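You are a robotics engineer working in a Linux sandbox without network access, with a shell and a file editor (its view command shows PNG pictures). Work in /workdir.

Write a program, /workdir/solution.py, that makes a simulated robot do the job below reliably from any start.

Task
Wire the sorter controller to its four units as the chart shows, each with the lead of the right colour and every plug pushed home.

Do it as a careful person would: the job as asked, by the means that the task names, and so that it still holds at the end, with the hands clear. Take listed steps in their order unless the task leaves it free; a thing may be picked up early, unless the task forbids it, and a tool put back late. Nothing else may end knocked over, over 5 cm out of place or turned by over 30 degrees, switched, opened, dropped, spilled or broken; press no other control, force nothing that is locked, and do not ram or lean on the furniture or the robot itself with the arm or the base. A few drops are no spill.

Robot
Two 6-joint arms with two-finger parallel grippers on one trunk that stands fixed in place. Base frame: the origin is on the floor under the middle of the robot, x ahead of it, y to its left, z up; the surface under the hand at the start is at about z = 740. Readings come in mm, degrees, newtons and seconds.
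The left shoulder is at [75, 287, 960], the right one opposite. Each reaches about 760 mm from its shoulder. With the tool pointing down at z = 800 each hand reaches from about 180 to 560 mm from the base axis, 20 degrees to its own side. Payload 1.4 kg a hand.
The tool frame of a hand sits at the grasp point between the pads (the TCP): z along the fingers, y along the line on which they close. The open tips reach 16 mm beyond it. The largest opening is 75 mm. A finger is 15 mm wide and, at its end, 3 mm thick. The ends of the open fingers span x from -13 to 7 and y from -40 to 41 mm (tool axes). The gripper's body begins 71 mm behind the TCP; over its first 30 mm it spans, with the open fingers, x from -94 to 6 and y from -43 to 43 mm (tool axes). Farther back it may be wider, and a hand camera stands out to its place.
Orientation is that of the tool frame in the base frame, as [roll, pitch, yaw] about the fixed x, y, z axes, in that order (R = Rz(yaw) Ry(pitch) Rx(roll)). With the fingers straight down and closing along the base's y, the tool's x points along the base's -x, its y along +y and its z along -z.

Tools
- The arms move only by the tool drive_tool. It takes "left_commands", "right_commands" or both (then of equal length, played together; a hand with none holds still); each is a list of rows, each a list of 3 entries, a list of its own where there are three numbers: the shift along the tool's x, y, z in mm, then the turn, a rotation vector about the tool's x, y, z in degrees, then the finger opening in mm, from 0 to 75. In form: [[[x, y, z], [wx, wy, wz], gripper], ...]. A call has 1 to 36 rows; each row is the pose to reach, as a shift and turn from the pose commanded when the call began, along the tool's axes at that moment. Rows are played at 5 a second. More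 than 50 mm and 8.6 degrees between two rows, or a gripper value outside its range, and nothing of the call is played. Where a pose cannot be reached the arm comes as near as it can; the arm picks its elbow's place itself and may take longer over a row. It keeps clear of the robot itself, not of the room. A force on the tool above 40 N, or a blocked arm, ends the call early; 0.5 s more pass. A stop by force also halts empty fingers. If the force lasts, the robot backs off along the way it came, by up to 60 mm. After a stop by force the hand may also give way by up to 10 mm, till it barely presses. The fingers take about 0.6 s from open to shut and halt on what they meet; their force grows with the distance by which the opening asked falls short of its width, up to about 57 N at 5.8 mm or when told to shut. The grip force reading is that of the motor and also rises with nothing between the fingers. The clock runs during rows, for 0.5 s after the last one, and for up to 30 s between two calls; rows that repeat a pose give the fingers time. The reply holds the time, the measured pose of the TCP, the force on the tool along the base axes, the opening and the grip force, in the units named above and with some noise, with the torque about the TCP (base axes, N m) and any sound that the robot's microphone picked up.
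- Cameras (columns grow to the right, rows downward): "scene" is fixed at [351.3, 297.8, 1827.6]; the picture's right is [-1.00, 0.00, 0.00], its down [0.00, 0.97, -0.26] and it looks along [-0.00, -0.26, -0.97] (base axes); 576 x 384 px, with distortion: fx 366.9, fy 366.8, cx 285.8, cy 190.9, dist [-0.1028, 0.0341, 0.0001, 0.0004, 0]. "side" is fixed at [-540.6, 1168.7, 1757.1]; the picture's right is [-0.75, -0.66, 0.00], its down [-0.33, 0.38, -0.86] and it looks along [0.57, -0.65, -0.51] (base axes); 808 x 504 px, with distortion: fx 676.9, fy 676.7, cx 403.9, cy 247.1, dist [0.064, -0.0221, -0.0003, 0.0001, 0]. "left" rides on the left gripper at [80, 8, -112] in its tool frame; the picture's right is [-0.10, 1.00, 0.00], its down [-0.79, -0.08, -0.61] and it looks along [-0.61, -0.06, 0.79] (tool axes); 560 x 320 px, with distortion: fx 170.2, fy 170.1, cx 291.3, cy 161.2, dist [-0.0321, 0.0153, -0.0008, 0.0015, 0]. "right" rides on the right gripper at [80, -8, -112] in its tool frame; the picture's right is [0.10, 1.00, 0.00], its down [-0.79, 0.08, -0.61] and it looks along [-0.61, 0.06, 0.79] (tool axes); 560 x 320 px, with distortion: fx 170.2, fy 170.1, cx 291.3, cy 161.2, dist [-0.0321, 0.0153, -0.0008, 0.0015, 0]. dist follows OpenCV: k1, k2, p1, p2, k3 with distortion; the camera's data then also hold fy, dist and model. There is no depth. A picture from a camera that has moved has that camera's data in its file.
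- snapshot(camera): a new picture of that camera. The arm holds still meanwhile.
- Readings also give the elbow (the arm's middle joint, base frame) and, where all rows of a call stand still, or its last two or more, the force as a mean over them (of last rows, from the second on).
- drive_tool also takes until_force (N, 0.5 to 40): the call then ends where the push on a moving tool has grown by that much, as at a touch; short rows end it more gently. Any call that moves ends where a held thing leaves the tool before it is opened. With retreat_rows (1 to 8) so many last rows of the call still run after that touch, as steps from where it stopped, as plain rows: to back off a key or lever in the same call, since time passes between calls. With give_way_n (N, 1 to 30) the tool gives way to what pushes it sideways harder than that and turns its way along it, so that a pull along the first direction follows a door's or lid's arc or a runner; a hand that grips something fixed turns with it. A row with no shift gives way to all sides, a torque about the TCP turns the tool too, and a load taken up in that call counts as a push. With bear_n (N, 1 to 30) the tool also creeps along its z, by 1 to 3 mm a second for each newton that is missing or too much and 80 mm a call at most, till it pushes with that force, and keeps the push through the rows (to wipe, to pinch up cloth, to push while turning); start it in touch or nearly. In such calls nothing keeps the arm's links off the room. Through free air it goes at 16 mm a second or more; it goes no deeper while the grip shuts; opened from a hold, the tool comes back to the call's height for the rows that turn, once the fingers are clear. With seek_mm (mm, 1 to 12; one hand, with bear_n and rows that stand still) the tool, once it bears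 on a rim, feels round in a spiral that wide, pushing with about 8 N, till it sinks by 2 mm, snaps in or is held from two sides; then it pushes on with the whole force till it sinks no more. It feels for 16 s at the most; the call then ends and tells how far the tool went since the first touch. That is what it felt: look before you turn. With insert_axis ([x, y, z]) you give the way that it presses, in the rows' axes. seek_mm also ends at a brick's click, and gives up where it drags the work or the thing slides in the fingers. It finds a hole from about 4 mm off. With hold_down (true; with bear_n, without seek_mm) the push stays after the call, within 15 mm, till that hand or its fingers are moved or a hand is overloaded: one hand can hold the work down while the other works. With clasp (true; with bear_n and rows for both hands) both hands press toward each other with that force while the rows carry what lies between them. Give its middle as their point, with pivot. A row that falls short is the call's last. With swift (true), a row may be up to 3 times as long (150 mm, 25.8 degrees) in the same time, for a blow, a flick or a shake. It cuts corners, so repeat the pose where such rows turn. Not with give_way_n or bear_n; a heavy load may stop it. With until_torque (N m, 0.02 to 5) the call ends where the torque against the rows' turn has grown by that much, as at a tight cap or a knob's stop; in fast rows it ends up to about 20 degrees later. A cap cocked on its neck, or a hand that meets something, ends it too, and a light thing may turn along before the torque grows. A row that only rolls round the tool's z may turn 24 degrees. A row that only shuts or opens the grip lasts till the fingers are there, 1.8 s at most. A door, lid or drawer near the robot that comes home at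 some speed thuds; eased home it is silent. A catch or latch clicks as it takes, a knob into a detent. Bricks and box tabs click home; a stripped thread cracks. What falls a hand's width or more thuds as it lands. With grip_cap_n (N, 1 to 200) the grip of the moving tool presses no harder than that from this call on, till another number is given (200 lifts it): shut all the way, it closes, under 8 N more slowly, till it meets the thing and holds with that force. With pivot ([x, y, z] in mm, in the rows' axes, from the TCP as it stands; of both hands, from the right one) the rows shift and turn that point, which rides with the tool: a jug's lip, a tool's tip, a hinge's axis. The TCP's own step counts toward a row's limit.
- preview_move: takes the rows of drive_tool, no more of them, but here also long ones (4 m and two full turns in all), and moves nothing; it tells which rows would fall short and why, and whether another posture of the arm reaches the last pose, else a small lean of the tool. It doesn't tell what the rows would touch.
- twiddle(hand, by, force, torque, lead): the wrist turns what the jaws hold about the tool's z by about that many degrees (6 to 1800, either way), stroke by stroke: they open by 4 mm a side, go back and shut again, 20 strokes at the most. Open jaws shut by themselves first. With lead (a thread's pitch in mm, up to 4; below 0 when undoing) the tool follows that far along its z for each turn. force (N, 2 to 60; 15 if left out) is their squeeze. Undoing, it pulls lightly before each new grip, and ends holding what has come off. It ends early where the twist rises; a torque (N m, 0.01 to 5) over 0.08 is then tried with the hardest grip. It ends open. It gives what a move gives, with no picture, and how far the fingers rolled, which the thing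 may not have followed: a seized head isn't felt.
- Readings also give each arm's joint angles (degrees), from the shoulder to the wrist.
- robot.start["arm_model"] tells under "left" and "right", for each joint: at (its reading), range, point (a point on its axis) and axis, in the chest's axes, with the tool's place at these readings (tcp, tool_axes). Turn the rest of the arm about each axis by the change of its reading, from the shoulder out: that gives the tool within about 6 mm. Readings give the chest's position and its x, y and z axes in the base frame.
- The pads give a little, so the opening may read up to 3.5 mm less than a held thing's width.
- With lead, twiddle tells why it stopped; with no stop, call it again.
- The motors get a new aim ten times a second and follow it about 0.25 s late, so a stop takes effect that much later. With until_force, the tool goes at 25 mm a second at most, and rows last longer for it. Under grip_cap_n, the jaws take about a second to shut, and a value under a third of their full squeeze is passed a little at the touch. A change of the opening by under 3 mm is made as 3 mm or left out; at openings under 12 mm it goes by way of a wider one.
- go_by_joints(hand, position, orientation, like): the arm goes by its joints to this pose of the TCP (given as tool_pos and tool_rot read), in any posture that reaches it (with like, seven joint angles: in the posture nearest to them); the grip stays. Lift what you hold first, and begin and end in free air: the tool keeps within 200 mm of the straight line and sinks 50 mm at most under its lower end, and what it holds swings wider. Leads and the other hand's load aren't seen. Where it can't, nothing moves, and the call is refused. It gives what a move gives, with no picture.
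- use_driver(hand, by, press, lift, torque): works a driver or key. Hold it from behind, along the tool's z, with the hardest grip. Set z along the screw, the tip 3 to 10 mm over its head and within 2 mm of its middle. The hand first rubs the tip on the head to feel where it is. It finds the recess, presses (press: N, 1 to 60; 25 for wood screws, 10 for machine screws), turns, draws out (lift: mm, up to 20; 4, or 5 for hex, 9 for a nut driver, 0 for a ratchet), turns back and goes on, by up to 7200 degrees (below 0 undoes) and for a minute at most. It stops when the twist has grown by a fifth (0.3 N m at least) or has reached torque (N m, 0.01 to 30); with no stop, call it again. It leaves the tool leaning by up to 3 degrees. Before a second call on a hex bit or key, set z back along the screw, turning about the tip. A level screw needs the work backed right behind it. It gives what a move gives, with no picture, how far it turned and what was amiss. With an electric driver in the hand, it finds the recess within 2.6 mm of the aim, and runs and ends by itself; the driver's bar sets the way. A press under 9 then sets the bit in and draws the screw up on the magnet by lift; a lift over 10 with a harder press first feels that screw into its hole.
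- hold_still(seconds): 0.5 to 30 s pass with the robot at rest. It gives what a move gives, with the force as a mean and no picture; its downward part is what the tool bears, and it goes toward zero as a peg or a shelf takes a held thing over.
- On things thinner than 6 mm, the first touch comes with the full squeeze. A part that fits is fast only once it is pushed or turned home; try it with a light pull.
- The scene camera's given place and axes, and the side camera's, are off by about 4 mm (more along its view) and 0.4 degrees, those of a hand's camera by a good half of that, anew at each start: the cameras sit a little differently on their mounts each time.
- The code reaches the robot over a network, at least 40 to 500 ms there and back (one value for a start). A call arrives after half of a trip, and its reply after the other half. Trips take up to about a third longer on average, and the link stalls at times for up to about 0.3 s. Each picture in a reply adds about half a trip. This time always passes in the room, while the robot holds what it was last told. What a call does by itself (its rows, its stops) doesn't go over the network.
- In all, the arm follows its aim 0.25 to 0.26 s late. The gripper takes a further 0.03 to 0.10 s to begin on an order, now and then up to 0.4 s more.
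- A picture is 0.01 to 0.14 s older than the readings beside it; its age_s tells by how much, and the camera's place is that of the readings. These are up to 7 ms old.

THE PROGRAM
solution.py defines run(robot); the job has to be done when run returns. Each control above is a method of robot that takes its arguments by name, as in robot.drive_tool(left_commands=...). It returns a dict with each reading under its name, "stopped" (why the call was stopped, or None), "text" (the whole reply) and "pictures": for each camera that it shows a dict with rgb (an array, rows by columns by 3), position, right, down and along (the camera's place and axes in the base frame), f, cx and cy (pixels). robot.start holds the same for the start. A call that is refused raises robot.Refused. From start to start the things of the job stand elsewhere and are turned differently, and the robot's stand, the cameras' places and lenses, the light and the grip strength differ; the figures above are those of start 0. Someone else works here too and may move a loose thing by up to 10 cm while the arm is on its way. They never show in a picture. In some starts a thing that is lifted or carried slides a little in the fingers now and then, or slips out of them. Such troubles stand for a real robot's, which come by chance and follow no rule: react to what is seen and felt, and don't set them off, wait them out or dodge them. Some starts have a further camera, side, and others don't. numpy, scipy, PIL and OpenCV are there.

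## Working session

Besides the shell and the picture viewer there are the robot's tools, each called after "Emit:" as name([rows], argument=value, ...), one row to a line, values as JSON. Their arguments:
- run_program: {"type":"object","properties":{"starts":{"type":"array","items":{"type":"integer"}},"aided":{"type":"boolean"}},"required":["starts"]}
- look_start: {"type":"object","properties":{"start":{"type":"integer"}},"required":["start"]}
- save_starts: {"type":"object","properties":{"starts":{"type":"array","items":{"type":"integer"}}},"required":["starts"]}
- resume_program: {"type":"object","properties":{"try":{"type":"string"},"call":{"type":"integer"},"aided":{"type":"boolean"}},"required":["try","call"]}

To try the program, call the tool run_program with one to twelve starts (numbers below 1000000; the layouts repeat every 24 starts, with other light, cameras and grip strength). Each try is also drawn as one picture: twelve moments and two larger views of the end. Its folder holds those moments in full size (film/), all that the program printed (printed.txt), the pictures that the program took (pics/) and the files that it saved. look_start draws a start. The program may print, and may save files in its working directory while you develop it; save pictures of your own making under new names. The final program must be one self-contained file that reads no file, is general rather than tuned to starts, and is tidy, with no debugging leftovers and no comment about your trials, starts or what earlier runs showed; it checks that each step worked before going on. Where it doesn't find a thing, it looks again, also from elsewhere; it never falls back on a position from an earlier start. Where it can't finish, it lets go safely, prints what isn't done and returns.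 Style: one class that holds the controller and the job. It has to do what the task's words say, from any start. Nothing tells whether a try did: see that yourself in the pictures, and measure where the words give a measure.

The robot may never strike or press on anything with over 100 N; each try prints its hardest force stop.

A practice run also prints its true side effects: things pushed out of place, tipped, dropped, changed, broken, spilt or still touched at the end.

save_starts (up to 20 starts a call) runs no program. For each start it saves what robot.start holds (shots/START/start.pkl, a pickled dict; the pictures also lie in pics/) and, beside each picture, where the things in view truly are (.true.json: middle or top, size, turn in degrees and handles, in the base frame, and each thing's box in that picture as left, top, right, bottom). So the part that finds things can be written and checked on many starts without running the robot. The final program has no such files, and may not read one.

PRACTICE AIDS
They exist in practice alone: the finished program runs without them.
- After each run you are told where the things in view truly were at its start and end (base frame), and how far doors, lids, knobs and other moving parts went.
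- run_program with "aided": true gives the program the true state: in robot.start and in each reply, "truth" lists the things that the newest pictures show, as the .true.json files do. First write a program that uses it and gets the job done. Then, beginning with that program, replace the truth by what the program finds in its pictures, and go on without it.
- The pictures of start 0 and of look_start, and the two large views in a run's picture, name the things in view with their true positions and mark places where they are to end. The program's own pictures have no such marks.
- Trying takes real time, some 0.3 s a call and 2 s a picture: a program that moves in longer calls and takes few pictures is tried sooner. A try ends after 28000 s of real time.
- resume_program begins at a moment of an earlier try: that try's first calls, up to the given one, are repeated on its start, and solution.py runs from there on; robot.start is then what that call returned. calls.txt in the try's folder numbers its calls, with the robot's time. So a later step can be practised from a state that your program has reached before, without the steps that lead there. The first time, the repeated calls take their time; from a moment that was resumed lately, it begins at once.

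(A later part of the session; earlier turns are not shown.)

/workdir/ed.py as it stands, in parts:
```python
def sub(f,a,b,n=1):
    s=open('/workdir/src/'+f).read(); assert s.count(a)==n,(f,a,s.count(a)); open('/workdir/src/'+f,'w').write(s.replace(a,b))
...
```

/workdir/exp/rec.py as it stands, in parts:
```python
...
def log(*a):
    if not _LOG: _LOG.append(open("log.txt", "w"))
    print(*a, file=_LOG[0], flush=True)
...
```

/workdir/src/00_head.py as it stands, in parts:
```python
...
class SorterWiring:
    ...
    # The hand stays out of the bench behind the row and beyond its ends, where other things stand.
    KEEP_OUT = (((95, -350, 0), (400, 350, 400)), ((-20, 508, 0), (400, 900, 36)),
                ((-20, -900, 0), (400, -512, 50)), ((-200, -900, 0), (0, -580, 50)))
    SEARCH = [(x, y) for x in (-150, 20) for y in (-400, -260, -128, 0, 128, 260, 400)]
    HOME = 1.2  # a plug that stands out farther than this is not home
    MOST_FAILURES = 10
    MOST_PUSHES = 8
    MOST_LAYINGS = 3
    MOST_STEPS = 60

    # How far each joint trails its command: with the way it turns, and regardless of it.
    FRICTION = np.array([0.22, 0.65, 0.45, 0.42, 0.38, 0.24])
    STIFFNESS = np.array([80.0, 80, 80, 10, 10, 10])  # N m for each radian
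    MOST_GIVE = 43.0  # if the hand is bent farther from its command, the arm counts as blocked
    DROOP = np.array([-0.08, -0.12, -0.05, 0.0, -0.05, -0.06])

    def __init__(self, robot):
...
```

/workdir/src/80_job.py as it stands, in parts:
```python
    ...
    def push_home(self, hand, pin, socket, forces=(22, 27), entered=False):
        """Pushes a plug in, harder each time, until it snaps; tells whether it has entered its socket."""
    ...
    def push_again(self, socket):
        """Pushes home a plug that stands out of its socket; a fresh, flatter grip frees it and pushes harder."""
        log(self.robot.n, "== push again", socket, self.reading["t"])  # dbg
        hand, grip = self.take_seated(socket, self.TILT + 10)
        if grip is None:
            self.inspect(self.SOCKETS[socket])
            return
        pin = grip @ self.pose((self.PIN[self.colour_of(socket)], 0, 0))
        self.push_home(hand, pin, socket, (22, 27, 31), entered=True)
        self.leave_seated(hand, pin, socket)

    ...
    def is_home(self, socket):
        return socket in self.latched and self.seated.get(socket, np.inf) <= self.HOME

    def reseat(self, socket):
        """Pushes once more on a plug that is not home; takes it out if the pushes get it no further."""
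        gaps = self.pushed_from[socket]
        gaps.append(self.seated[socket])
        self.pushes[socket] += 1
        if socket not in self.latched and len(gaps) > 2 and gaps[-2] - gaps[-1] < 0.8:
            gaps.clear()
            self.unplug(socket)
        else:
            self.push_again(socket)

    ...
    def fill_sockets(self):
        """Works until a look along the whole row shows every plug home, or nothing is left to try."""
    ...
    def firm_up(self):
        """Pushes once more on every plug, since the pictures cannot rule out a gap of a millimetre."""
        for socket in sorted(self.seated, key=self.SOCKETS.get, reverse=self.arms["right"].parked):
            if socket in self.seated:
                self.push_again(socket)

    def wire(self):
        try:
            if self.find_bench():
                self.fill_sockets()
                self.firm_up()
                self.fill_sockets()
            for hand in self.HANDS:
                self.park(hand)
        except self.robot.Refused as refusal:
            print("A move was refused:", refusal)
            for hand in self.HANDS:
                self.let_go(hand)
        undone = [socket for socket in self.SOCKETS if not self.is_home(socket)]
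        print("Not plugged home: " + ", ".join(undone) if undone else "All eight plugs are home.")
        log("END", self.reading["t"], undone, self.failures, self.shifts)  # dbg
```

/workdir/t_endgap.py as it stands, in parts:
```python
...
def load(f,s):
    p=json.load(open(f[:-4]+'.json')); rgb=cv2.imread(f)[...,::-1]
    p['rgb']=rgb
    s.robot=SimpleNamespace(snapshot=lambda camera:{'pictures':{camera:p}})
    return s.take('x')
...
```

```bash
cd /workdir && python3 - <<'EOF'
import re
for l in open('v/again.txt'):
    w=l.split()
    if 'FIRM' not in l or not 1.4<float(w[3].split('(')[0])<4: continue
    L=open(f'runs/{w[0]}/log.txt').read().splitlines(); i=next(k for k,x in enumerate(L) if x.startswith(w[1]+' == push again'))
    xs=[re.search(r'\[(\S+)',x)[1] for x in L[i:i+12] if re.match(r'\d+\s+push \d',x)][:3]
    print(w[0],w[2],w[3],'->',w[5],'pin x after 22/27/31 N:',*xs)
EOF
python3 - <<'EOF'
from ed import *
sub('00_head.py','MOST_STEPS = 60','MOST_STEPS = 32  # working on in a tangle would only drag the leads off the bench')
sub('80_job.py','''        self.push_home(hand, pin, socket, (22, 27, 31), entered=True)
''','''        self.push_home(hand, pin, socket, (22,) if self.is_home(socket) else (22, 27, 31), entered=True)
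''')
sub('80_job.py','''                self.fill_sockets()
                self.firm_up()
                self.fill_sockets()
''','''                self.fill_sockets()
                if not self.undone():
                    self.firm_up()
                    self.fill_sockets()
''')
sub('80_job.py','''        undone = [socket for socket in self.SOCKETS if not self.is_home(socket)]
''','''        undone = self.undone()
''')
sub('80_job.py','''    def reseat(self, socket):''','''    def undone(self):
        return [socket for socket in self.SOCKETS if not self.is_home(socket)]

    def reseat(self, socket):''')
EOF
python3 mk.py && python3 t_tidy.py; diff v/final_026.py solution.py; cp solution.py v/final_027.py; rm -rf src_027; cp -r src src_027; md5sum solution.py
```

```text
048_start76 B 2.5(-6,0) -> -0.5(0,0) pin x after 22/27/31 N: 14.5 15.5 15.3
048_start76 D 2.0(0,2) -> 0.0(1,1) pin x after 22/27/31 N: 10.7 10.9 11.0
049_start83 COUNTER 1.5(0,2) -> 0.5(0,1) pin x after 22/27/31 N: 14.1 14.4 14.4
049_start90 B 2.5(5,0) -> -0.5(0,0) pin x after 22/27/31 N: 15.3 15.9 16.2
050_start106 COUNTER 3.5(-6,2) -> 0.5(0,0) pin x after 22/27/31 N: 14.5 15.0 14.7
050_start106 SENSOR 1.5(0,0) -> -0.5(0,0) pin x after 22/27/31 N: 13.9 14.3 14.4
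051_start121 GATES 2.0(-1,2) -> 0.0(0,2) pin x after 22/27/31 N: 10.8 11.2 11.0
052_start109 B 1.5(1,1) -> -0.5(0,0) pin x after 22/27/31 N: 14.3 14.9 14.9
052_start114 B 2.5(5,-1) -> 0.5(0,0) pin x after 22/27/31 N: 14.7 15.1 15.3
055_start119 D 3.0(-3,1) -> 0.0(0,1) pin x after 22/27/31 N: 10.7 10.8 11.1
055_start120 D 2.0(0,-1) -> 0.0(1,-1) pin x after 22/27/31 N: 10.6 11.0 11.0
055_start126 BELT 2.0(-1,0) -> 0.0(1,0) pin x after 22/27/31 N: 10.9 11.2 11.3
055_start131 GATES 2.0(-2,1) -> 0.0(0,2) pin x after 22/27/31 N: 10.7 11.1 11.2
1678 lines
left 1270             return np.log(self.cross_edges(view, fit[0]) + 0.025).sum() + fit[1] - odds
unused __init__
local plug_edges {'_reach'}
size fit 33
69d68
<     SNUG = 0.65  # beyond this it gets one more push at the end
73c72
<     MOST_STEPS = 60
---
>     MOST_STEPS = 32  # working on in a tangle would only drag the leads off the bench
91a91
>         self.twists = Counter()  # how often a socket's plug was found on its side
878a879,882
>     def on_its_side(self, hand, socket):
>         """Whether the hand holds a plug by its broad faces, so that its flat pin would not enter."""
>         return self.colour_of(socket) not in self.ROUND and self.reading[hand + "_width"] <= self.BODY[2]
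> 
880c884
<         """Whether the hand can push a plug home as it holds it; a flat pin does not enter on its side."""
---
>         """Whether the hand can push a plug home as it holds it."""
883c887
<         held = self.holds_plug(hand) and (self.colour_of(socket) in self.ROUND or self.reading[hand + "_width"] > 14)
---
>         held = self.holds_plug(hand) and not self.on_its_side(hand, socket)
1500c1504
<         self.push_home(hand, pin, socket, (22, 27, 31), entered=True)
---
>         self.push_home(hand, pin, socket, (22,) if self.is_home(socket) else (22, 27, 31), entered=True)
1526c1530
<         """Gets back a plug that is lost or tangled: lifts the other end until the lead hangs free, and lays it out."""
---
>         """Frees a lost, tangled or twisted plug: lifts the other end until the lead hangs free, and lays it out."""
1538a1543,1546
>         if self.distance(plug.pose[None, :3, 3], self.row_solids()) < -4:  # it may hang in its socket
>             self.inspect(self.SOCKETS[socket])
>             if socket in self.seated:
>                 return True
1541c1549,1550
<         if self.rescues[socket] % 5 == 0 and self.lay_afresh(socket):
---
>         twisted = self.twists.pop(socket, 0) > 1
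>         if (twisted or self.rescues[socket] % 5 == 0) and self.lay_afresh(socket):
1558a1568
>         self.twists[socket] += self.on_its_side(hand, socket)
1598a1609,1611
>     def undone(self):
>         return [socket for socket in self.SOCKETS if not self.is_home(socket)]
> 
1642,1644c1655,1656
<         """Pushes once more on the plugs that a lead may have drawn out a little; tells whether there were any."""
<         doubtful = [socket for socket, gap in self.seated.items() if gap > self.SNUG]
<         for socket in doubtful:
---
>         """Pushes once more on every plug, since the pictures cannot rule out a gap of a millimetre."""
>         for socket in sorted(self.seated, key=self.SOCKETS.get, reverse=self.arms["right"].parked):
1647d1658
<         return bool(doubtful)
1653c1664,1665
<                 if self.firm_up():
---
>                 if not self.undone():
>                     self.firm_up()
1661c1673
<         undone = [socket for socket in self.SOCKETS if not self.is_home(socket)]
---
>         undone = self.undone()
e7ae53ef27f2234f89270b03dc796b8d  solution.py
```

```bash
cd /workdir && python3 - <<'EOF'
from ed import *
sub('00_head.py','MOST_STEPS = 32  # working on in a tangle would only drag the leads off the bench','MOST_STEPS = 32')
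EOF
python3 mk.py && cp solution.py v/final_027.py && rm -rf src_027 && cp -r src src_027 && md5sum solution.py && grep -n "dbg\|log(" solution.py | head; tail -32 solution.py
```

```text
1678 lines
19d7ceb7352cb85e87af2b0557a13cc6  solution.py
1270:            return np.log(self.cross_edges(view, fit[0]) + 0.025).sum() + fit[1] - odds
                self.reseat(proud[0])
            elif self.open_sockets():
                self.fill_next()
            else:
                return
            inspected = False

    def firm_up(self):
        """Pushes once more on every plug, since the pictures cannot rule out a gap of a millimetre."""
        for socket in sorted(self.seated, key=self.SOCKETS.get, reverse=self.arms["right"].parked):
            if socket in self.seated:
                self.push_again(socket)

    def wire(self):
        try:
            if self.find_bench():
                self.fill_sockets()
                if not self.undone():
                    self.firm_up()
                    self.fill_sockets()
            for hand in self.HANDS:
                self.park(hand)
        except self.robot.Refused as refusal:
            print("A move was refused:", refusal)
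            for hand in self.HANDS:
                self.let_go(hand)
        undone = self.undone()
        print("Not plugged home: " + ", ".join(undone) if undone else "All eight plugs are home.")


def run(robot):
    SorterWiring(robot).wire()
```

Emit:
run_program(starts=[172,173,174,175,176,177,178,179,180,181,182,183], aided=false)

```text
start 172: the program ran to its end; ended at 602 s after 390 calls; force stops 0; side effects: none; picture: runs/067_start172/film.png
truly, at the start (base frame, mm): yellow lead middle [381.0, 174.0, 743.0]; yellow plug middle [494.0, 357.0, 747.0], turned -98.0 degrees; yellow plug middle [425.0, -31.0, 747.0], turned -98.0 degrees; red lead middle [331.0, 134.0, 744.0]; red plug middle [340.0, 292.0, 747.0], turned -70.0 degrees; red plug middle [437.0, 17.0, 747.0], turned -71.0 degrees; white lead middle [263.0, -258.0, 728.0]; white plug middle [379.0, -80.0, 747.0], turned -96.0 degrees; white plug middle [318.0, -466.0, 749.0], turned -104.0 degrees; blue lead middle [387.0, -294.0, 743.0]; blue plug middle [417.0, -138.0, 747.0], turned -77.0 degrees; blue plug middle [483.0, -420.0, 747.0], turned -77.0 degrees
truly, at the end (base frame, mm): yellow lead middle [348.0, 111.0, 756.0]; yellow plug middle [476.0, 245.0, 778.0], turned -90.0 degrees; yellow plug middle [475.0, -20.0, 778.0], turned -90.0 degrees; red lead middle [396.0, 10.0, 759.0]; red plug middle [474.0, 140.0, 778.0], turned -90.0 degrees; red plug middle [473.0, -120.0, 777.0], turned -90.0 degrees; white lead middle [347.0, -100.0, 757.0]; white plug middle [474.0, 30.0, 778.0], turned -90.0 degrees; white plug middle [474.0, -230.0, 778.0], turned -90.0 degrees; blue lead middle [400.0, -203.0, 758.0]; blue plug middle [476.0, -70.0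, 778.0], turned -90.0 degrees; blue plug middle [475.0, -335.0, 778.0], turned -90.0 degrees; sorting cup middle [493.0, -585.0, 762.0], turned -90.0 degrees; bearing ball middle [397.0, -663.0, 761.0], turned -90.0 degrees; bearing ball middle [439.0, -663.0, 761.0], turned -90.0 degrees; bearing ball middle [397.0, -705.0, 761.0], turned -90.0 degrees
All eight plugs are home.

start 173: the program ran to its end; ended at 618 s after 375 calls; force stops 0; side effects: none; picture: runs/067_start173/film.png
truly, at the start (base frame, mm): yellow lead middle [458.0, 245.0, 743.0]; yellow plug middle [589.0, 415.0, 747.0], turned -103.0 degrees; yellow plug middle [498.0, 43.0, 747.0], turned -97.0 degrees; red lead middle [408.0, 224.0, 744.0]; red plug middle [416.0, 380.0, 747.0], turned -72.0 degrees; red plug middle [513.0, 100.0, 747.0], turned -76.0 degrees; white lead middle [314.0, -193.0, 727.0]; white plug middle [396.0, 2.0, 748.0], turned -87.0 degrees; white plug middle [400.0, -387.0, 747.0], turned -92.0 degrees; blue lead middle [519.0, -259.0, 743.0]; blue plug middle [602.0, -125.0, 747.0], turned -99.0 degrees; blue plug middle [563.0, -412.0, 747.0], turned -98.0 degrees
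truly, at the end (base frame, mm): yellow lead middle [406.0, 179.0, 755.0]; yellow plug middle [526.0, 295.0, 778.0], turned -90.0 degrees; yellow plug middle [526.0, 30.0, 778.0], turned -90.0 degrees; red lead middle [443.0, 58.0, 766.0]; red plug middle [523.0, 189.0, 778.0], turned -88.0 degrees; red plug middle [524.0, -70.0, 778.0], turned -89.0 degrees; white lead middle [397.0, -49.0, 757.0]; white plug middle [523.0, 80.0, 778.0], turned -92.0 degrees; white plug middle [524.0, -180.0, 778.0], turned -90.0 degrees; blue lead middle [449.0, -153.0, 759.0]; blue plug middle [526.0, -20.0, 778.0], turned -90.0 degrees; blue plug middle [525.0, -285.0, 778.0], turned -90.0 degrees; bearing ball middle [447.0, -613.0, 761.0], turned -90.0 degrees; bearing ball middle [489.0, -613.0, 761.0], turned -90.0 degrees; bearing ball middle [447.0, -655.0, 761.0], turned -90.0 degrees; sorting cup middle [543.0, -535.0, 762.0], turned -90.0 degrees
All eight plugs are home.

start 174: the program ran to its end; ended at 541 s after 347 calls; force stops 0; side effects: none; picture: runs/067_start174/film.png
truly, at the start (base frame, mm): yellow lead middle [382.0, 256.0, 744.0]; yellow plug middle [441.0, 459.0, 747.0], turned -84.0 degrees; yellow plug middle [493.0, 78.0, 747.0], turned -80.0 degrees; red lead middle [386.0, 250.0, 744.0]; red plug middle [447.0, 382.0, 747.0], turned -100.0 degrees; red plug middle [465.0, 120.0, 747.0], turned -79.0 degrees; white lead middle [315.0, -177.0, 729.0]; white plug middle [389.0, 21.0, 748.0], turned -85.0 degrees; white plug middle [410.0, -367.0, 747.0], turned -89.0 degrees; blue lead middle [408.0, -162.0, 743.0]; blue plug middle [495.0, -29.0, 747.0], turned -99.0 degrees; blue plug middle [448.0, -315.0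, 747.0], turned -99.0 degrees
truly, at the end (base frame, mm): yellow lead middle [426.0, 218.0, 758.0]; yellow plug middle [526.0, 345.0, 778.0], turned -90.0 degrees; yellow plug middle [526.0, 80.0, 778.0], turned -90.0 degrees; red lead middle [445.0, 114.0, 765.0]; red plug middle [524.0, 240.0, 778.0], turned -90.0 degrees; red plug middle [524.0, -20.0, 778.0], turned -90.0 degrees; white lead middle [397.0, 1.0, 756.0]; white plug middle [524.0, 130.0, 778.0], turned -91.0 degrees; white plug middle [524.0, -130.0, 778.0], turned -90.0 degrees; blue lead middle [449.0, -102.0, 759.0]; blue plug middle [526.0, 30.0, 778.0], turned -90.0 degrees; blue plug middle [525.0, -235.0, 778.0], turned -90.0 degrees; bearing ball middle [447.0, -563.0, 761.0], turned -90.0 degrees; bearing ball middle [447.0, -605.0, 761.0], turned -90.0 degrees; bearing ball middle [489.0, -563.0, 761.0], turned -90.0 degrees; bearing ball middle [489.0, -605.0, 761.0], turned -90.0 degrees
All eight plugs are home.

start 175: the program ran to its end; ended at 611 s after 367 calls; force stops 0; side effects: none; picture: runs/067_start175/film.png
truly, at the start (base frame, mm): yellow lead middle [379.0, 231.0, 744.0]; yellow plug middle [496.0, 415.0, 747.0], turned -99.0 degrees; yellow plug middle [432.0, 30.0, 747.0], turned -99.0 degrees; red lead middle [357.0, 239.0, 743.0]; red plug middle [391.0, 393.0, 747.0], turned -79.0 degrees; red plug middle [446.0, 108.0, 747.0], turned -79.0 degrees; white lead middle [293.0, -195.0, 743.0]; white plug middle [412.0, -17.0, 747.0], turned -100.0 degrees; white plug middle [346.0, -402.0, 747.0], turned -100.0 degrees; blue lead middle [407.0, -260.0, 743.0]; blue plug middle [430.0, -103.0, 747.0], turned -74.0 degrees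; blue plug middle [509.0, -382.0, 747.0], turned -74.0 degrees
truly, at the end (base frame, mm): yellow lead middle [381.0, 180.0, 758.0]; yellow plug middle [476.0, 295.0, 778.0], turned -90.0 degrees; yellow plug middle [476.0, 30.0, 778.0], turned -90.0 degrees; red lead middle [396.0, 62.0, 763.0]; red plug middle [474.0, 190.0, 778.0], turned -90.0 degrees; red plug middle [474.0, -70.0, 778.0], turned -89.0 degrees; white lead middle [347.0, -50.0, 756.0]; white plug middle [474.0, 80.0, 778.0], turned -90.0 degrees; white plug middle [474.0, -180.0, 778.0], turned -89.0 degrees; blue lead middle [400.0, -153.0, 760.0]; blue plug middle [475.0, -20.0, 778.0], turned -90.0 degrees; blue plug middle [475.0, -285.0, 778.0], turned -89.0 degrees; bearing ball middle [397.0, -613.0, 761.0], turned -90.0 degrees; sorting cup middle [493.0, -535.0, 762.0], turned -90.0 degrees; bearing ball middle [439.0, -613.0, 761.0], turned -90.0 degrees; bearing ball middle [397.0, -655.0, 761.0], turned -90.0 degrees
All eight plugs are home.

start 176: the program ran to its end; ended at 1013 s after 606 calls; force stops 1, the hardest at 40 N; side effects: none; picture: runs/067_start176/film.png
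truly, at the start (base frame, mm): yellow lead middle [281.0, 267.0, 743.0]; yellow plug middle [377.0, 459.0, 747.0], turned -92.0 degrees; yellow plug middle [363.0, 69.0, 747.0], turned -92.0 degrees; red lead middle [443.0, 324.0, 743.0]; red plug middle [546.0, 444.0, 747.0], turned -107.0 degrees; red plug middle [459.0, 167.0, 747.0], turned -107.0 degrees; white lead middle [366.0, -167.0, 743.0]; white plug middle [456.0, 27.0, 747.0], turned -91.0 degrees; white plug middle [450.0, -363.0, 747.0], turned -91.0 degrees; blue lead middle [346.0, -54.0, 748.0]; blue plug middle [435.0, 77.0, 747.0], turned -102.0 degrees; blue plug middle [376.0, -207.0, 747.0], turned -102.0 degrees
truly, at the end (base frame, mm): yellow lead middle [348.0, 213.0, 756.0]; yellow plug middle [476.0, 345.0, 778.0], turned -90.0 degrees; yellow plug middle [475.0, 80.0, 778.0], turned -90.0 degrees; red lead middle [420.0, 102.0, 770.0]; red plug middle [473.0, 239.0, 778.0], turned -88.0 degrees; red plug middle [472.0, -20.0, 778.0], turned -89.0 degrees; white lead middle [413.0, -39.0, 757.0]; white plug middle [474.0, 130.0, 778.0], turned -91.0 degrees; white plug middle [474.0, -131.0, 778.0], turned -88.0 degrees; blue lead middle [399.0, -106.0, 762.0]; blue plug middle [475.0, 30.0, 778.0], turned -90.0 degrees; blue plug middle [475.0, -235.0, 778.0], turned -90.0 degrees; bearing ball middle [397.0, -563.0, 761.0], turned -90.0 degrees; bearing ball middle [439.0, -563.0, 761.0], turned -90.0 degrees; bearing ball middle [397.0, -605.0, 761.0], turned -90.0 degrees; sorting cup middle [493.0, -485.0, 762.0], turned -90.0 degrees
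All eight plugs are home.

start 177: the program ran to its end; ended at 754 s after 478 calls; force stops 0; side effects: none; picture: runs/067_start177/film.png
truly, at the start (base frame, mm): yellow lead middle [267.0, 246.0, 736.0]; yellow plug middle [391.0, 420.0, 747.0], turned -101.0 degrees; yellow plug middle [316.0, 36.0, 748.0], turned -102.0 degrees; red lead middle [379.0, 222.0, 743.0]; red plug middle [416.0, 375.0, 747.0], turned -80.0 degrees; red plug middle [465.0, 89.0, 747.0], turned -80.0 degrees; white lead middle [354.0, -214.0, 743.0]; white plug middle [429.0, -8.0, 747.0], turned -85.0 degrees; white plug middle [463.0, -396.0, 747.0], turned -85.0 degrees; blue lead middle [269.0, -158.0, 742.0]; blue plug middle [312.0, -6.0, 747.0], turned -82.0 degrees; blue plug middle [354.0, -293.0, 747.0], turned -82.0 degrees
truly, at the end (base frame, mm): yellow lead middle [348.0, 163.0, 755.0]; yellow plug middle [476.0, 295.0, 778.0], turned -90.0 degrees; yellow plug middle [476.0, 30.0, 778.0], turned -90.0 degrees; red lead middle [393.0, 60.0, 769.0]; red plug middle [474.0, 190.0, 778.0], turned -91.0 degrees; red plug middle [474.0, -70.0, 778.0], turned -90.0 degrees; white lead middle [347.0, -63.0, 756.0]; white plug middle [474.0, 80.0, 778.0], turned -91.0 degrees; white plug middle [474.0, -180.0, 778.0], turned -90.0 degrees; blue lead middle [400.0, -153.0, 759.0]; blue plug middle [476.0, -20.0, 778.0], turned -90.0 degrees; blue plug middle [475.0, -285.0, 778.0], turned -90.0 degrees; bearing ball middle [397.0, -613.0, 761.0], turned -90.0 degrees; sorting cup middle [493.0, -535.0, 762.0], turned -90.0 degrees; bearing ball middle [439.0, -613.0, 761.0], turned -90.0 degrees; bearing ball middle [397.0, -655.0,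 761.0], turned -90.0 degrees
All eight plugs are home.

start 178: the program ran to its end; ended at 1409 s after 737 calls; force stops 0; side effects: none; picture: runs/067_start178/film.png
truly, at the start (base frame, mm): yellow lead middle [331.0, 230.0, 744.0]; yellow plug middle [404.0, 431.0, 747.0], turned -85.0 degrees; yellow plug middle [435.0, 43.0, 747.0], turned -87.0 degrees; red lead middle [330.0, 236.0, 744.0]; red plug middle [407.0, 376.0, 747.0], turned -94.0 degrees; red plug middle [376.0, 84.0, 748.0], turned -97.0 degrees; white lead middle [399.0, -204.0, 743.0]; white plug middle [450.0, 4.0, 747.0], turned -80.0 degrees; white plug middle [520.0, -380.0, 747.0], turned -80.0 degrees; blue lead middle [369.0, -274.0, 744.0]; blue plug middle [436.0, -131.0, 747.0], turned -92.0 degrees; blue plug middle [431.0, -420.0, 747.0], turned -91.0 degrees; bearing ball middle [397.0, -613.0, 761.0], turned -90.0 degrees; bearing ball middle [439.0, -613.0, 761.0], turned -90.0 degrees; bearing ball middle [397.0, -655.0, 761.0], turned -90.0 degrees; sorting cup middle [493.0, -535.0, 762.0], turned -90.0 degrees
truly, at the end (base frame, mm): yellow lead middle [376.0, 152.0, 759.0]; yellow plug middle [476.0, 295.0, 778.0], turned -90.0 degrees; yellow plug middle [476.0, 30.0, 778.0], turned -90.0 degrees; red lead middle [394.0, 63.0, 765.0]; red plug middle [474.0, 190.0, 778.0], turned -92.0 degrees; red plug middle [474.0, -70.0, 778.0], turned -90.0 degrees; white lead middle [353.0, -58.0, 753.0]; white plug middle [474.0, 80.0, 778.0], turned -91.0 degrees; white plug middle [474.0, -180.0, 778.0], turned -89.0 degrees; blue lead middle [399.0, -148.0, 767.0]; blue plug middle [476.0, -20.0, 778.0], turned -90.0 degrees; blue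 plug middle [475.0, -285.0, 778.0], turned -90.0 degrees; bearing ball middle [397.0, -613.0, 761.0], turned -90.0 degrees; sorting cup middle [493.0, -535.0, 762.0], turned -90.0 degrees; bearing ball middle [439.0, -613.0, 761.0], turned -90.0 degrees; bearing ball middle [397.0, -655.0, 761.0], turned -90.0 degrees
All eight plugs are home.

start 179: the program ran to its end; ended at 740 s after 411 calls; force stops 0; side effects: none; picture: runs/067_start179/film.png
truly, at the start (base frame, mm): yellow lead middle [408.0, 293.0, 743.0]; yellow plug middle [548.0, 458.0, 747.0], turned -105.0 degrees; yellow plug middle [437.0, 84.0, 747.0], turned -103.0 degrees; red lead middle [313.0, 262.0, 743.0]; red plug middle [356.0, 413.0, 747.0], turned -82.0 degrees; red plug middle [396.0, 129.0, 747.0], turned -80.0 degrees; white lead middle [313.0, -185.0, 745.0]; white plug middle [392.0, -6.0, 747.0], turned -99.0 degrees; white plug middle [401.0, -366.0, 747.0], turned -80.0 degrees; blue lead middle [304.0, -95.0, 744.0]; blue plug middle [343.0, 48.0, 747.0], turned -89.0 degrees; blue plug middle [399.0, -206.0, 747.0], turned -66.0 degrees
truly, at the end (base frame, mm): yellow lead middle [348.0, 213.0, 755.0]; yellow plug middle [476.0, 345.0, 778.0], turned -90.0 degrees; yellow plug middle [476.0, 80.0, 778.0], turned -90.0 degrees; red lead middle [394.0, 110.0, 765.0]; red plug middle [474.0, 240.0, 778.0], turned -90.0 degrees; red plug middle [474.0, -20.0, 778.0], turned -90.0 degrees; white lead middle [389.0, -27.0, 759.0]; white plug middle [474.0, 130.0, 778.0], turned -90.0 degrees; white plug middle [474.0, -130.0, 778.0], turned -89.0 degrees; blue lead middle [399.0, -102.0, 758.0]; blue plug middle [476.0, 30.0, 778.0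], turned -90.0 degrees; blue plug middle [475.0, -235.0, 778.0], turned -90.0 degrees; bearing ball middle [397.0, -563.0, 761.0], turned -90.0 degrees; bearing ball middle [439.0, -563.0, 761.0], turned -90.0 degrees; bearing ball middle [397.0, -605.0, 761.0], turned -90.0 degrees; sorting cup middle [493.0, -485.0, 762.0], turned -90.0 degrees
All eight plugs are home.

start 180: the program ran to its end; ended at 586 s after 334 calls; force stops 0; side effects: none; picture: runs/067_start180/film.png
truly, at the start (base frame, mm): yellow lead middle [305.0, 224.0, 717.0]; yellow plug middle [398.0, 406.0, 749.0], turned -92.0 degrees; yellow plug middle [382.0, 33.0, 749.0], turned -95.0 degrees; red lead middle [410.0, 169.0, 743.0]; red plug middle [439.0, 324.0, 747.0], turned -77.0 degrees; red plug middle [504.0, 41.0, 747.0], turned -77.0 degrees; white lead middle [338.0, -176.0, 743.0]; white plug middle [455.0, -2.0, 747.0], turned -102.0 degrees; white plug middle [398.0, -380.0, 747.0], turned -97.0 degrees; blue lead middle [421.0, -234.0, 743.0]; blue plug middle [482.0, -88.0, 747.0], turned -89.0 degrees; blue plug middle [489.0, -378.0, 747.0], turned -89.0 degrees
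truly, at the end (base frame, mm): yellow lead middle [398.0, 161.0, 757.0]; yellow plug middle [526.0, 295.0, 778.0], turned -90.0 degrees; yellow plug middle [526.0, 30.0, 778.0], turned -90.0 degrees; red lead middle [447.0, 59.0, 759.0]; red plug middle [524.0, 190.0, 778.0], turned -90.0 degrees; red plug middle [524.0, -70.0, 778.0], turned -89.0 degrees; white lead middle [397.0, -49.0, 756.0]; white plug middle [524.0, 80.0, 778.0], turned -90.0 degrees; white plug middle [524.0, -180.0, 778.0], turned -89.0 degrees; blue lead middle [450.0, -154.0, 758.0]; blue plug middle [526.0, -20.0, 778.0], turned -90.0 degrees; blue plug middle [525.0, -285.0, 778.0], turned -89.0 degrees; bearing ball middle [447.0, -613.0, 761.0], turned -90.0 degrees; bearing ball middle [489.0, -613.0, 761.0], turned -90.0 degrees; bearing ball middle [447.0, -655.0, 761.0], turned -90.0 degrees; sorting cup middle [543.0, -535.0, 762.0], turned -90.0 degrees
All eight plugs are home.

start 181: the program ran to its end; ended at 658 s after 353 calls; force stops 0; side effects: none; picture: runs/067_start181/film.png
truly, at the start (base frame, mm): yellow lead middle [364.0, 241.0, 744.0]; yellow plug middle [466.0, 428.0, 747.0], turned -94.0 degrees; yellow plug middle [445.0, 39.0, 747.0], turned -95.0 degrees; red lead middle [395.0, 250.0, 743.0]; red plug middle [515.0, 353.0, 747.0], turned -116.0 degrees; red plug middle [390.0, 97.0, 748.0], turned -111.0 degrees; white lead middle [296.0, -212.0, 743.0]; white plug middle [375.0, -14.0, 747.0], turned -88.0 degrees; white plug middle [392.0, -404.0, 747.0], turned -88.0 degrees; blue lead middle [327.0, -240.0, 743.0]; blue plug middle [350.0, -83.0, 747.0], turned -74.0 degrees; blue plug middle [428.0, -362.0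, 747.0], turned -74.0 degrees
truly, at the end (base frame, mm): yellow lead middle [350.0, 162.0, 755.0]; yellow plug middle [476.0, 295.0, 778.0], turned -90.0 degrees; yellow plug middle [476.0, 30.0, 778.0], turned -90.0 degrees; red lead middle [397.0, 59.0, 759.0]; red plug middle [474.0, 190.0, 778.0], turned -89.0 degrees; red plug middle [474.0, -70.0, 778.0], turned -89.0 degrees; white lead middle [347.0, -49.0, 756.0]; white plug middle [474.0, 80.0, 778.0], turned -90.0 degrees; white plug middle [474.0, -180.0, 778.0], turned -90.0 degrees; blue lead middle [401.0, -153.0, 758.0]; blue plug middle [475.0, -20.0, 778.0], turned -91.0 degrees; blue plug middle [475.0, -285.0, 778.0], turned -90.0 degrees; bearing ball middle [397.0, -613.0, 761.0], turned -90.0 degrees; sorting cup middle [493.0, -535.0, 762.0], turned -90.0 degrees; bearing ball middle [439.0, -613.0, 761.0], turned -90.0 degrees; bearing ball middle [397.0, -655.0, 761.0], turned -90.0 degrees
All eight plugs are home.

start 182: the program ran to its end; ended at 568 s after 366 calls; force stops 0; side effects: none; picture: runs/067_start182/film.png
truly, at the start (base frame, mm): yellow lead middle [311.0, 210.0, 743.0]; yellow plug middle [384.0, 411.0, 747.0], turned -85.0 degrees; yellow plug middle [415.0, 22.0, 747.0], turned -85.0 degrees; red lead middle [468.0, 325.0, 743.0]; red plug middle [583.0, 432.0, 747.0], turned -114.0 degrees; red plug middle [466.0, 167.0, 747.0], turned -114.0 degrees; white lead middle [336.0, -221.0, 743.0]; white plug middle [443.0, -36.0, 747.0], turned -96.0 degrees; white plug middle [403.0, -424.0, 747.0], turned -96.0 degrees; blue lead middle [364.0, -241.0, 743.0]; blue plug middle [428.0, -96.0, 747.0], turned -90.0 degrees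; blue plug middle [428.0, -386.0, 747.0], turned -90.0 degrees; wiring chart middle [712.0, -118.0, 873.0], turned -101.0 degrees
truly, at the end (base frame, mm): yellow lead middle [348.0, 164.0, 756.0]; yellow plug middle [476.0, 295.0, 778.0], turned -90.0 degrees; yellow plug middle [476.0, 30.0, 778.0], turned -90.0 degrees; red lead middle [393.0, 60.0, 769.0]; red plug middle [474.0, 190.0, 778.0], turned -90.0 degrees; red plug middle [474.0, -70.0, 778.0], turned -90.0 degrees; white lead middle [347.0, -53.0, 756.0]; white plug middle [474.0, 80.0, 778.0], turned -91.0 degrees; white plug middle [474.0, -180.0, 778.0], turned -90.0 degrees; blue lead middle [400.0, -152.0, 759.0]; blue plug middle [476.0, -20.0, 778.0], turned -90.0 degrees; blue plug middle [475.0, -285.0, 778.0], turned -90.0 degrees; bearing ball middle [397.0, -613.0, 761.0], turned -90.0 degrees; sorting cup middle [493.0, -535.0, 762.0], turned -90.0 degrees; bearing ball middle [439.0, -613.0, 761.0], turned -90.0 degrees; bearing ball middle [397.0, -655.0, 761.0], turned -90.0 degrees
All eight plugs are home.

start 183: the program ran to its end; ended at 611 s after 384 calls; force stops 0; side effects: none; picture: runs/067_start183/film.png
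truly, at the start (base frame, mm): yellow lead middle [260.0, 245.0, 720.0]; yellow plug middle [369.0, 421.0, 747.0], turned -98.0 degrees; yellow plug middle [311.0, 32.0, 751.0], turned -113.0 degrees; red lead middle [336.0, 225.0, 743.0]; red plug middle [384.0, 376.0, 747.0], turned -84.0 degrees; red plug middle [414.0, 87.0, 747.0], turned -84.0 degrees; white lead middle [392.0, -161.0, 743.0]; white plug middle [457.0, 43.0, 747.0], turned -84.0 degrees; white plug middle [500.0, -345.0, 747.0], turned -84.0 degrees; blue lead middle [312.0, -173.0, 743.0]; blue plug middle [400.0, -41.0, 747.0], turned -100.0 degrees; blue plug middle [351.0, -327.0, 747.0], turned -100.0 degrees
truly, at the end (base frame, mm): yellow lead middle [348.0, 160.0, 757.0]; yellow plug middle [476.0, 295.0, 778.0], turned -90.0 degrees; yellow plug middle [476.0, 30.0, 778.0], turned -90.0 degrees; red lead middle [397.0, 59.0, 759.0]; red plug middle [474.0, 190.0, 778.0], turned -90.0 degrees; red plug middle [474.0, -70.0, 778.0], turned -89.0 degrees; white lead middle [387.0, -79.0, 756.0]; white plug middle [474.0, 80.0, 778.0], turned -90.0 degrees; white plug middle [473.0, -180.0, 778.0], turned -90.0 degrees; blue lead middle [400.0, -153.0, 758.0]; blue plug middle [476.0, -20.0, 778.0], turned -90.0 degrees; blue plug middle [475.0, -285.0, 778.0], turned -90.0 degrees; bearing ball middle [397.0, -613.0, 761.0], turned -90.0 degrees; sorting cup middle [493.0, -535.0, 762.0], turned -90.0 degrees; bearing ball middle [439.0, -613.0, 761.0], turned -90.0 degrees; bearing ball middle [397.0, -655.0, 761.0], turned -90.0 degrees
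All eight plugs are home.
```

View /workdir/runs/067_start176/film/11_1013s.png

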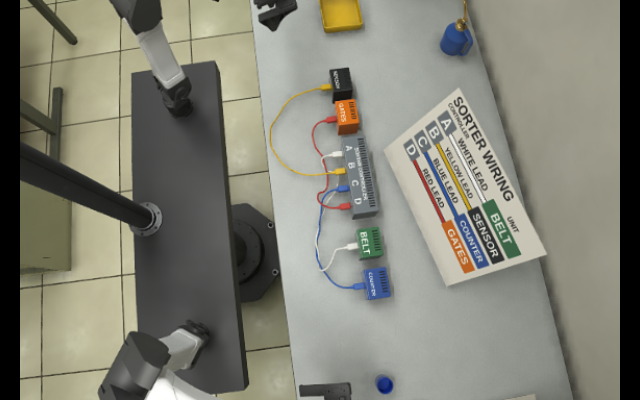

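```bash
cd /workdir; python3 - <<'EOF'
import glob,json,os,numpy as np
fs=sorted(glob.glob('runs/067_start176/pics/*.json'))
print(*['%s:%d,%d,%d'%(os.path.basename(f)[:5],*(np.array(json.load(open(f))['position'])-(483,54.6,740))) for f in fs[-62:]])
EOF
awk '$1>=470' runs/067_start176/calls.txt | awk '{printf "%s%s ",$1,substr($4,1,1)}'; ls runs/067_start176/film
```

```text
466_l:-240,21,185 469_l:-218,-22,126 471_l:-219,-23,102 473_l:-219,-24,85 477_l:-217,-27,83 482_l:-265,121,186 485_l:-186,-6,100 487_l:-165,-3,74 489_l:-186,45,95 491_l:-186,45,95 493_l:-213,27,48 495_l:-189,27,69 510_l:-171,70,202 512_l:-221,67,185 515_l:-177,21,185 517_l:-199,3,183 520_l:-174,-25,108 522_l:-165,-23,89 528_l:-191,-24,75 533_l:-172,-23,204 535_l:-267,59,184 538_l:-191,-115,101 540_l:-174,-113,76 543_l:-169,-108,60 545_l:-170,-107,59 547_l:-205,25,80 549_l:-187,25,82 558_l:-171,68,201 560_l:-234,-36,184 563_l:-188,19,98 565_l:-177,12,74 567_l:-169,8,57 570_l:-169,7,57 572_l:-204,-27,79 574_l:-183,-26,86 583_l:-171,18,203 586_l:-178,27,107 588_l:-170,26,87 593_l:-191,125,70 599_l:-171,28,200 601_l:-254,202,183 604_l:-86,-2,119 606_l:-131,18,88 608_l:-128,16,76 610_l:-128,16,76 613_l:-129,17,76 615_l:-180,238,91 620_l:-245,196,183 622_l:-294,192,186 626_l:-115,53,98 628_l:-116,65,74 630_l:-113,71,57 632_l:-113,71,57 634_l:-208,26,80 636_l:-183,23,85 647_l:-172,68,201 649_l:-167,271,197 651_l:-169,219,198 654_l:-172,21,198 656_l:-172,-18,202 659_r:-152,-223,202 661_r:-153,-272,200
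470d 471s 472d 473d 474d 475d 476d 477s 478d 479d 480d 481d 482s 483d 484s 485d 486d 487s 488d 489s 490d 491s 492d 493s 494d 495s 496d 497s 498d 499d 500d 501d 502d 503d 504d 505d 506s 507d 508s 509d 510d 511s 512d 513s 514d 515s 516d 517s 518d 519s 520d 521s 522d 523d 524d 525d 526d 527d 528d 529d 530s 531d 532d 533s 534d 535s 536d 537d 538d 539d 540s 541d 542d 543d 544d 545s 546d 547s 548d 549d 550s 551d 552s 553d 554s 555d 556s 557d 558d 559s 560d 561s 562d 563d 564d 565d 566s 567d 568s 569d 570d 571s 572d 573s 574d 575s 576d 577s 578d 579s 580d 581s 582d 583d 584d 585d 586d 587d 588d 589d 590d 591d 592s 593d 594s 595d 596s 597d 598s 599d 600s 601d 602d 603s 604d 605s 606d 00_0s.png
01_33s.png
02_73s.png
03_113s.png
04_164s.png
05_236s.png
06_365s.png
07_502s.png
08_653s.png
09_768s.png
10_899s.png
11_1013s.png
```

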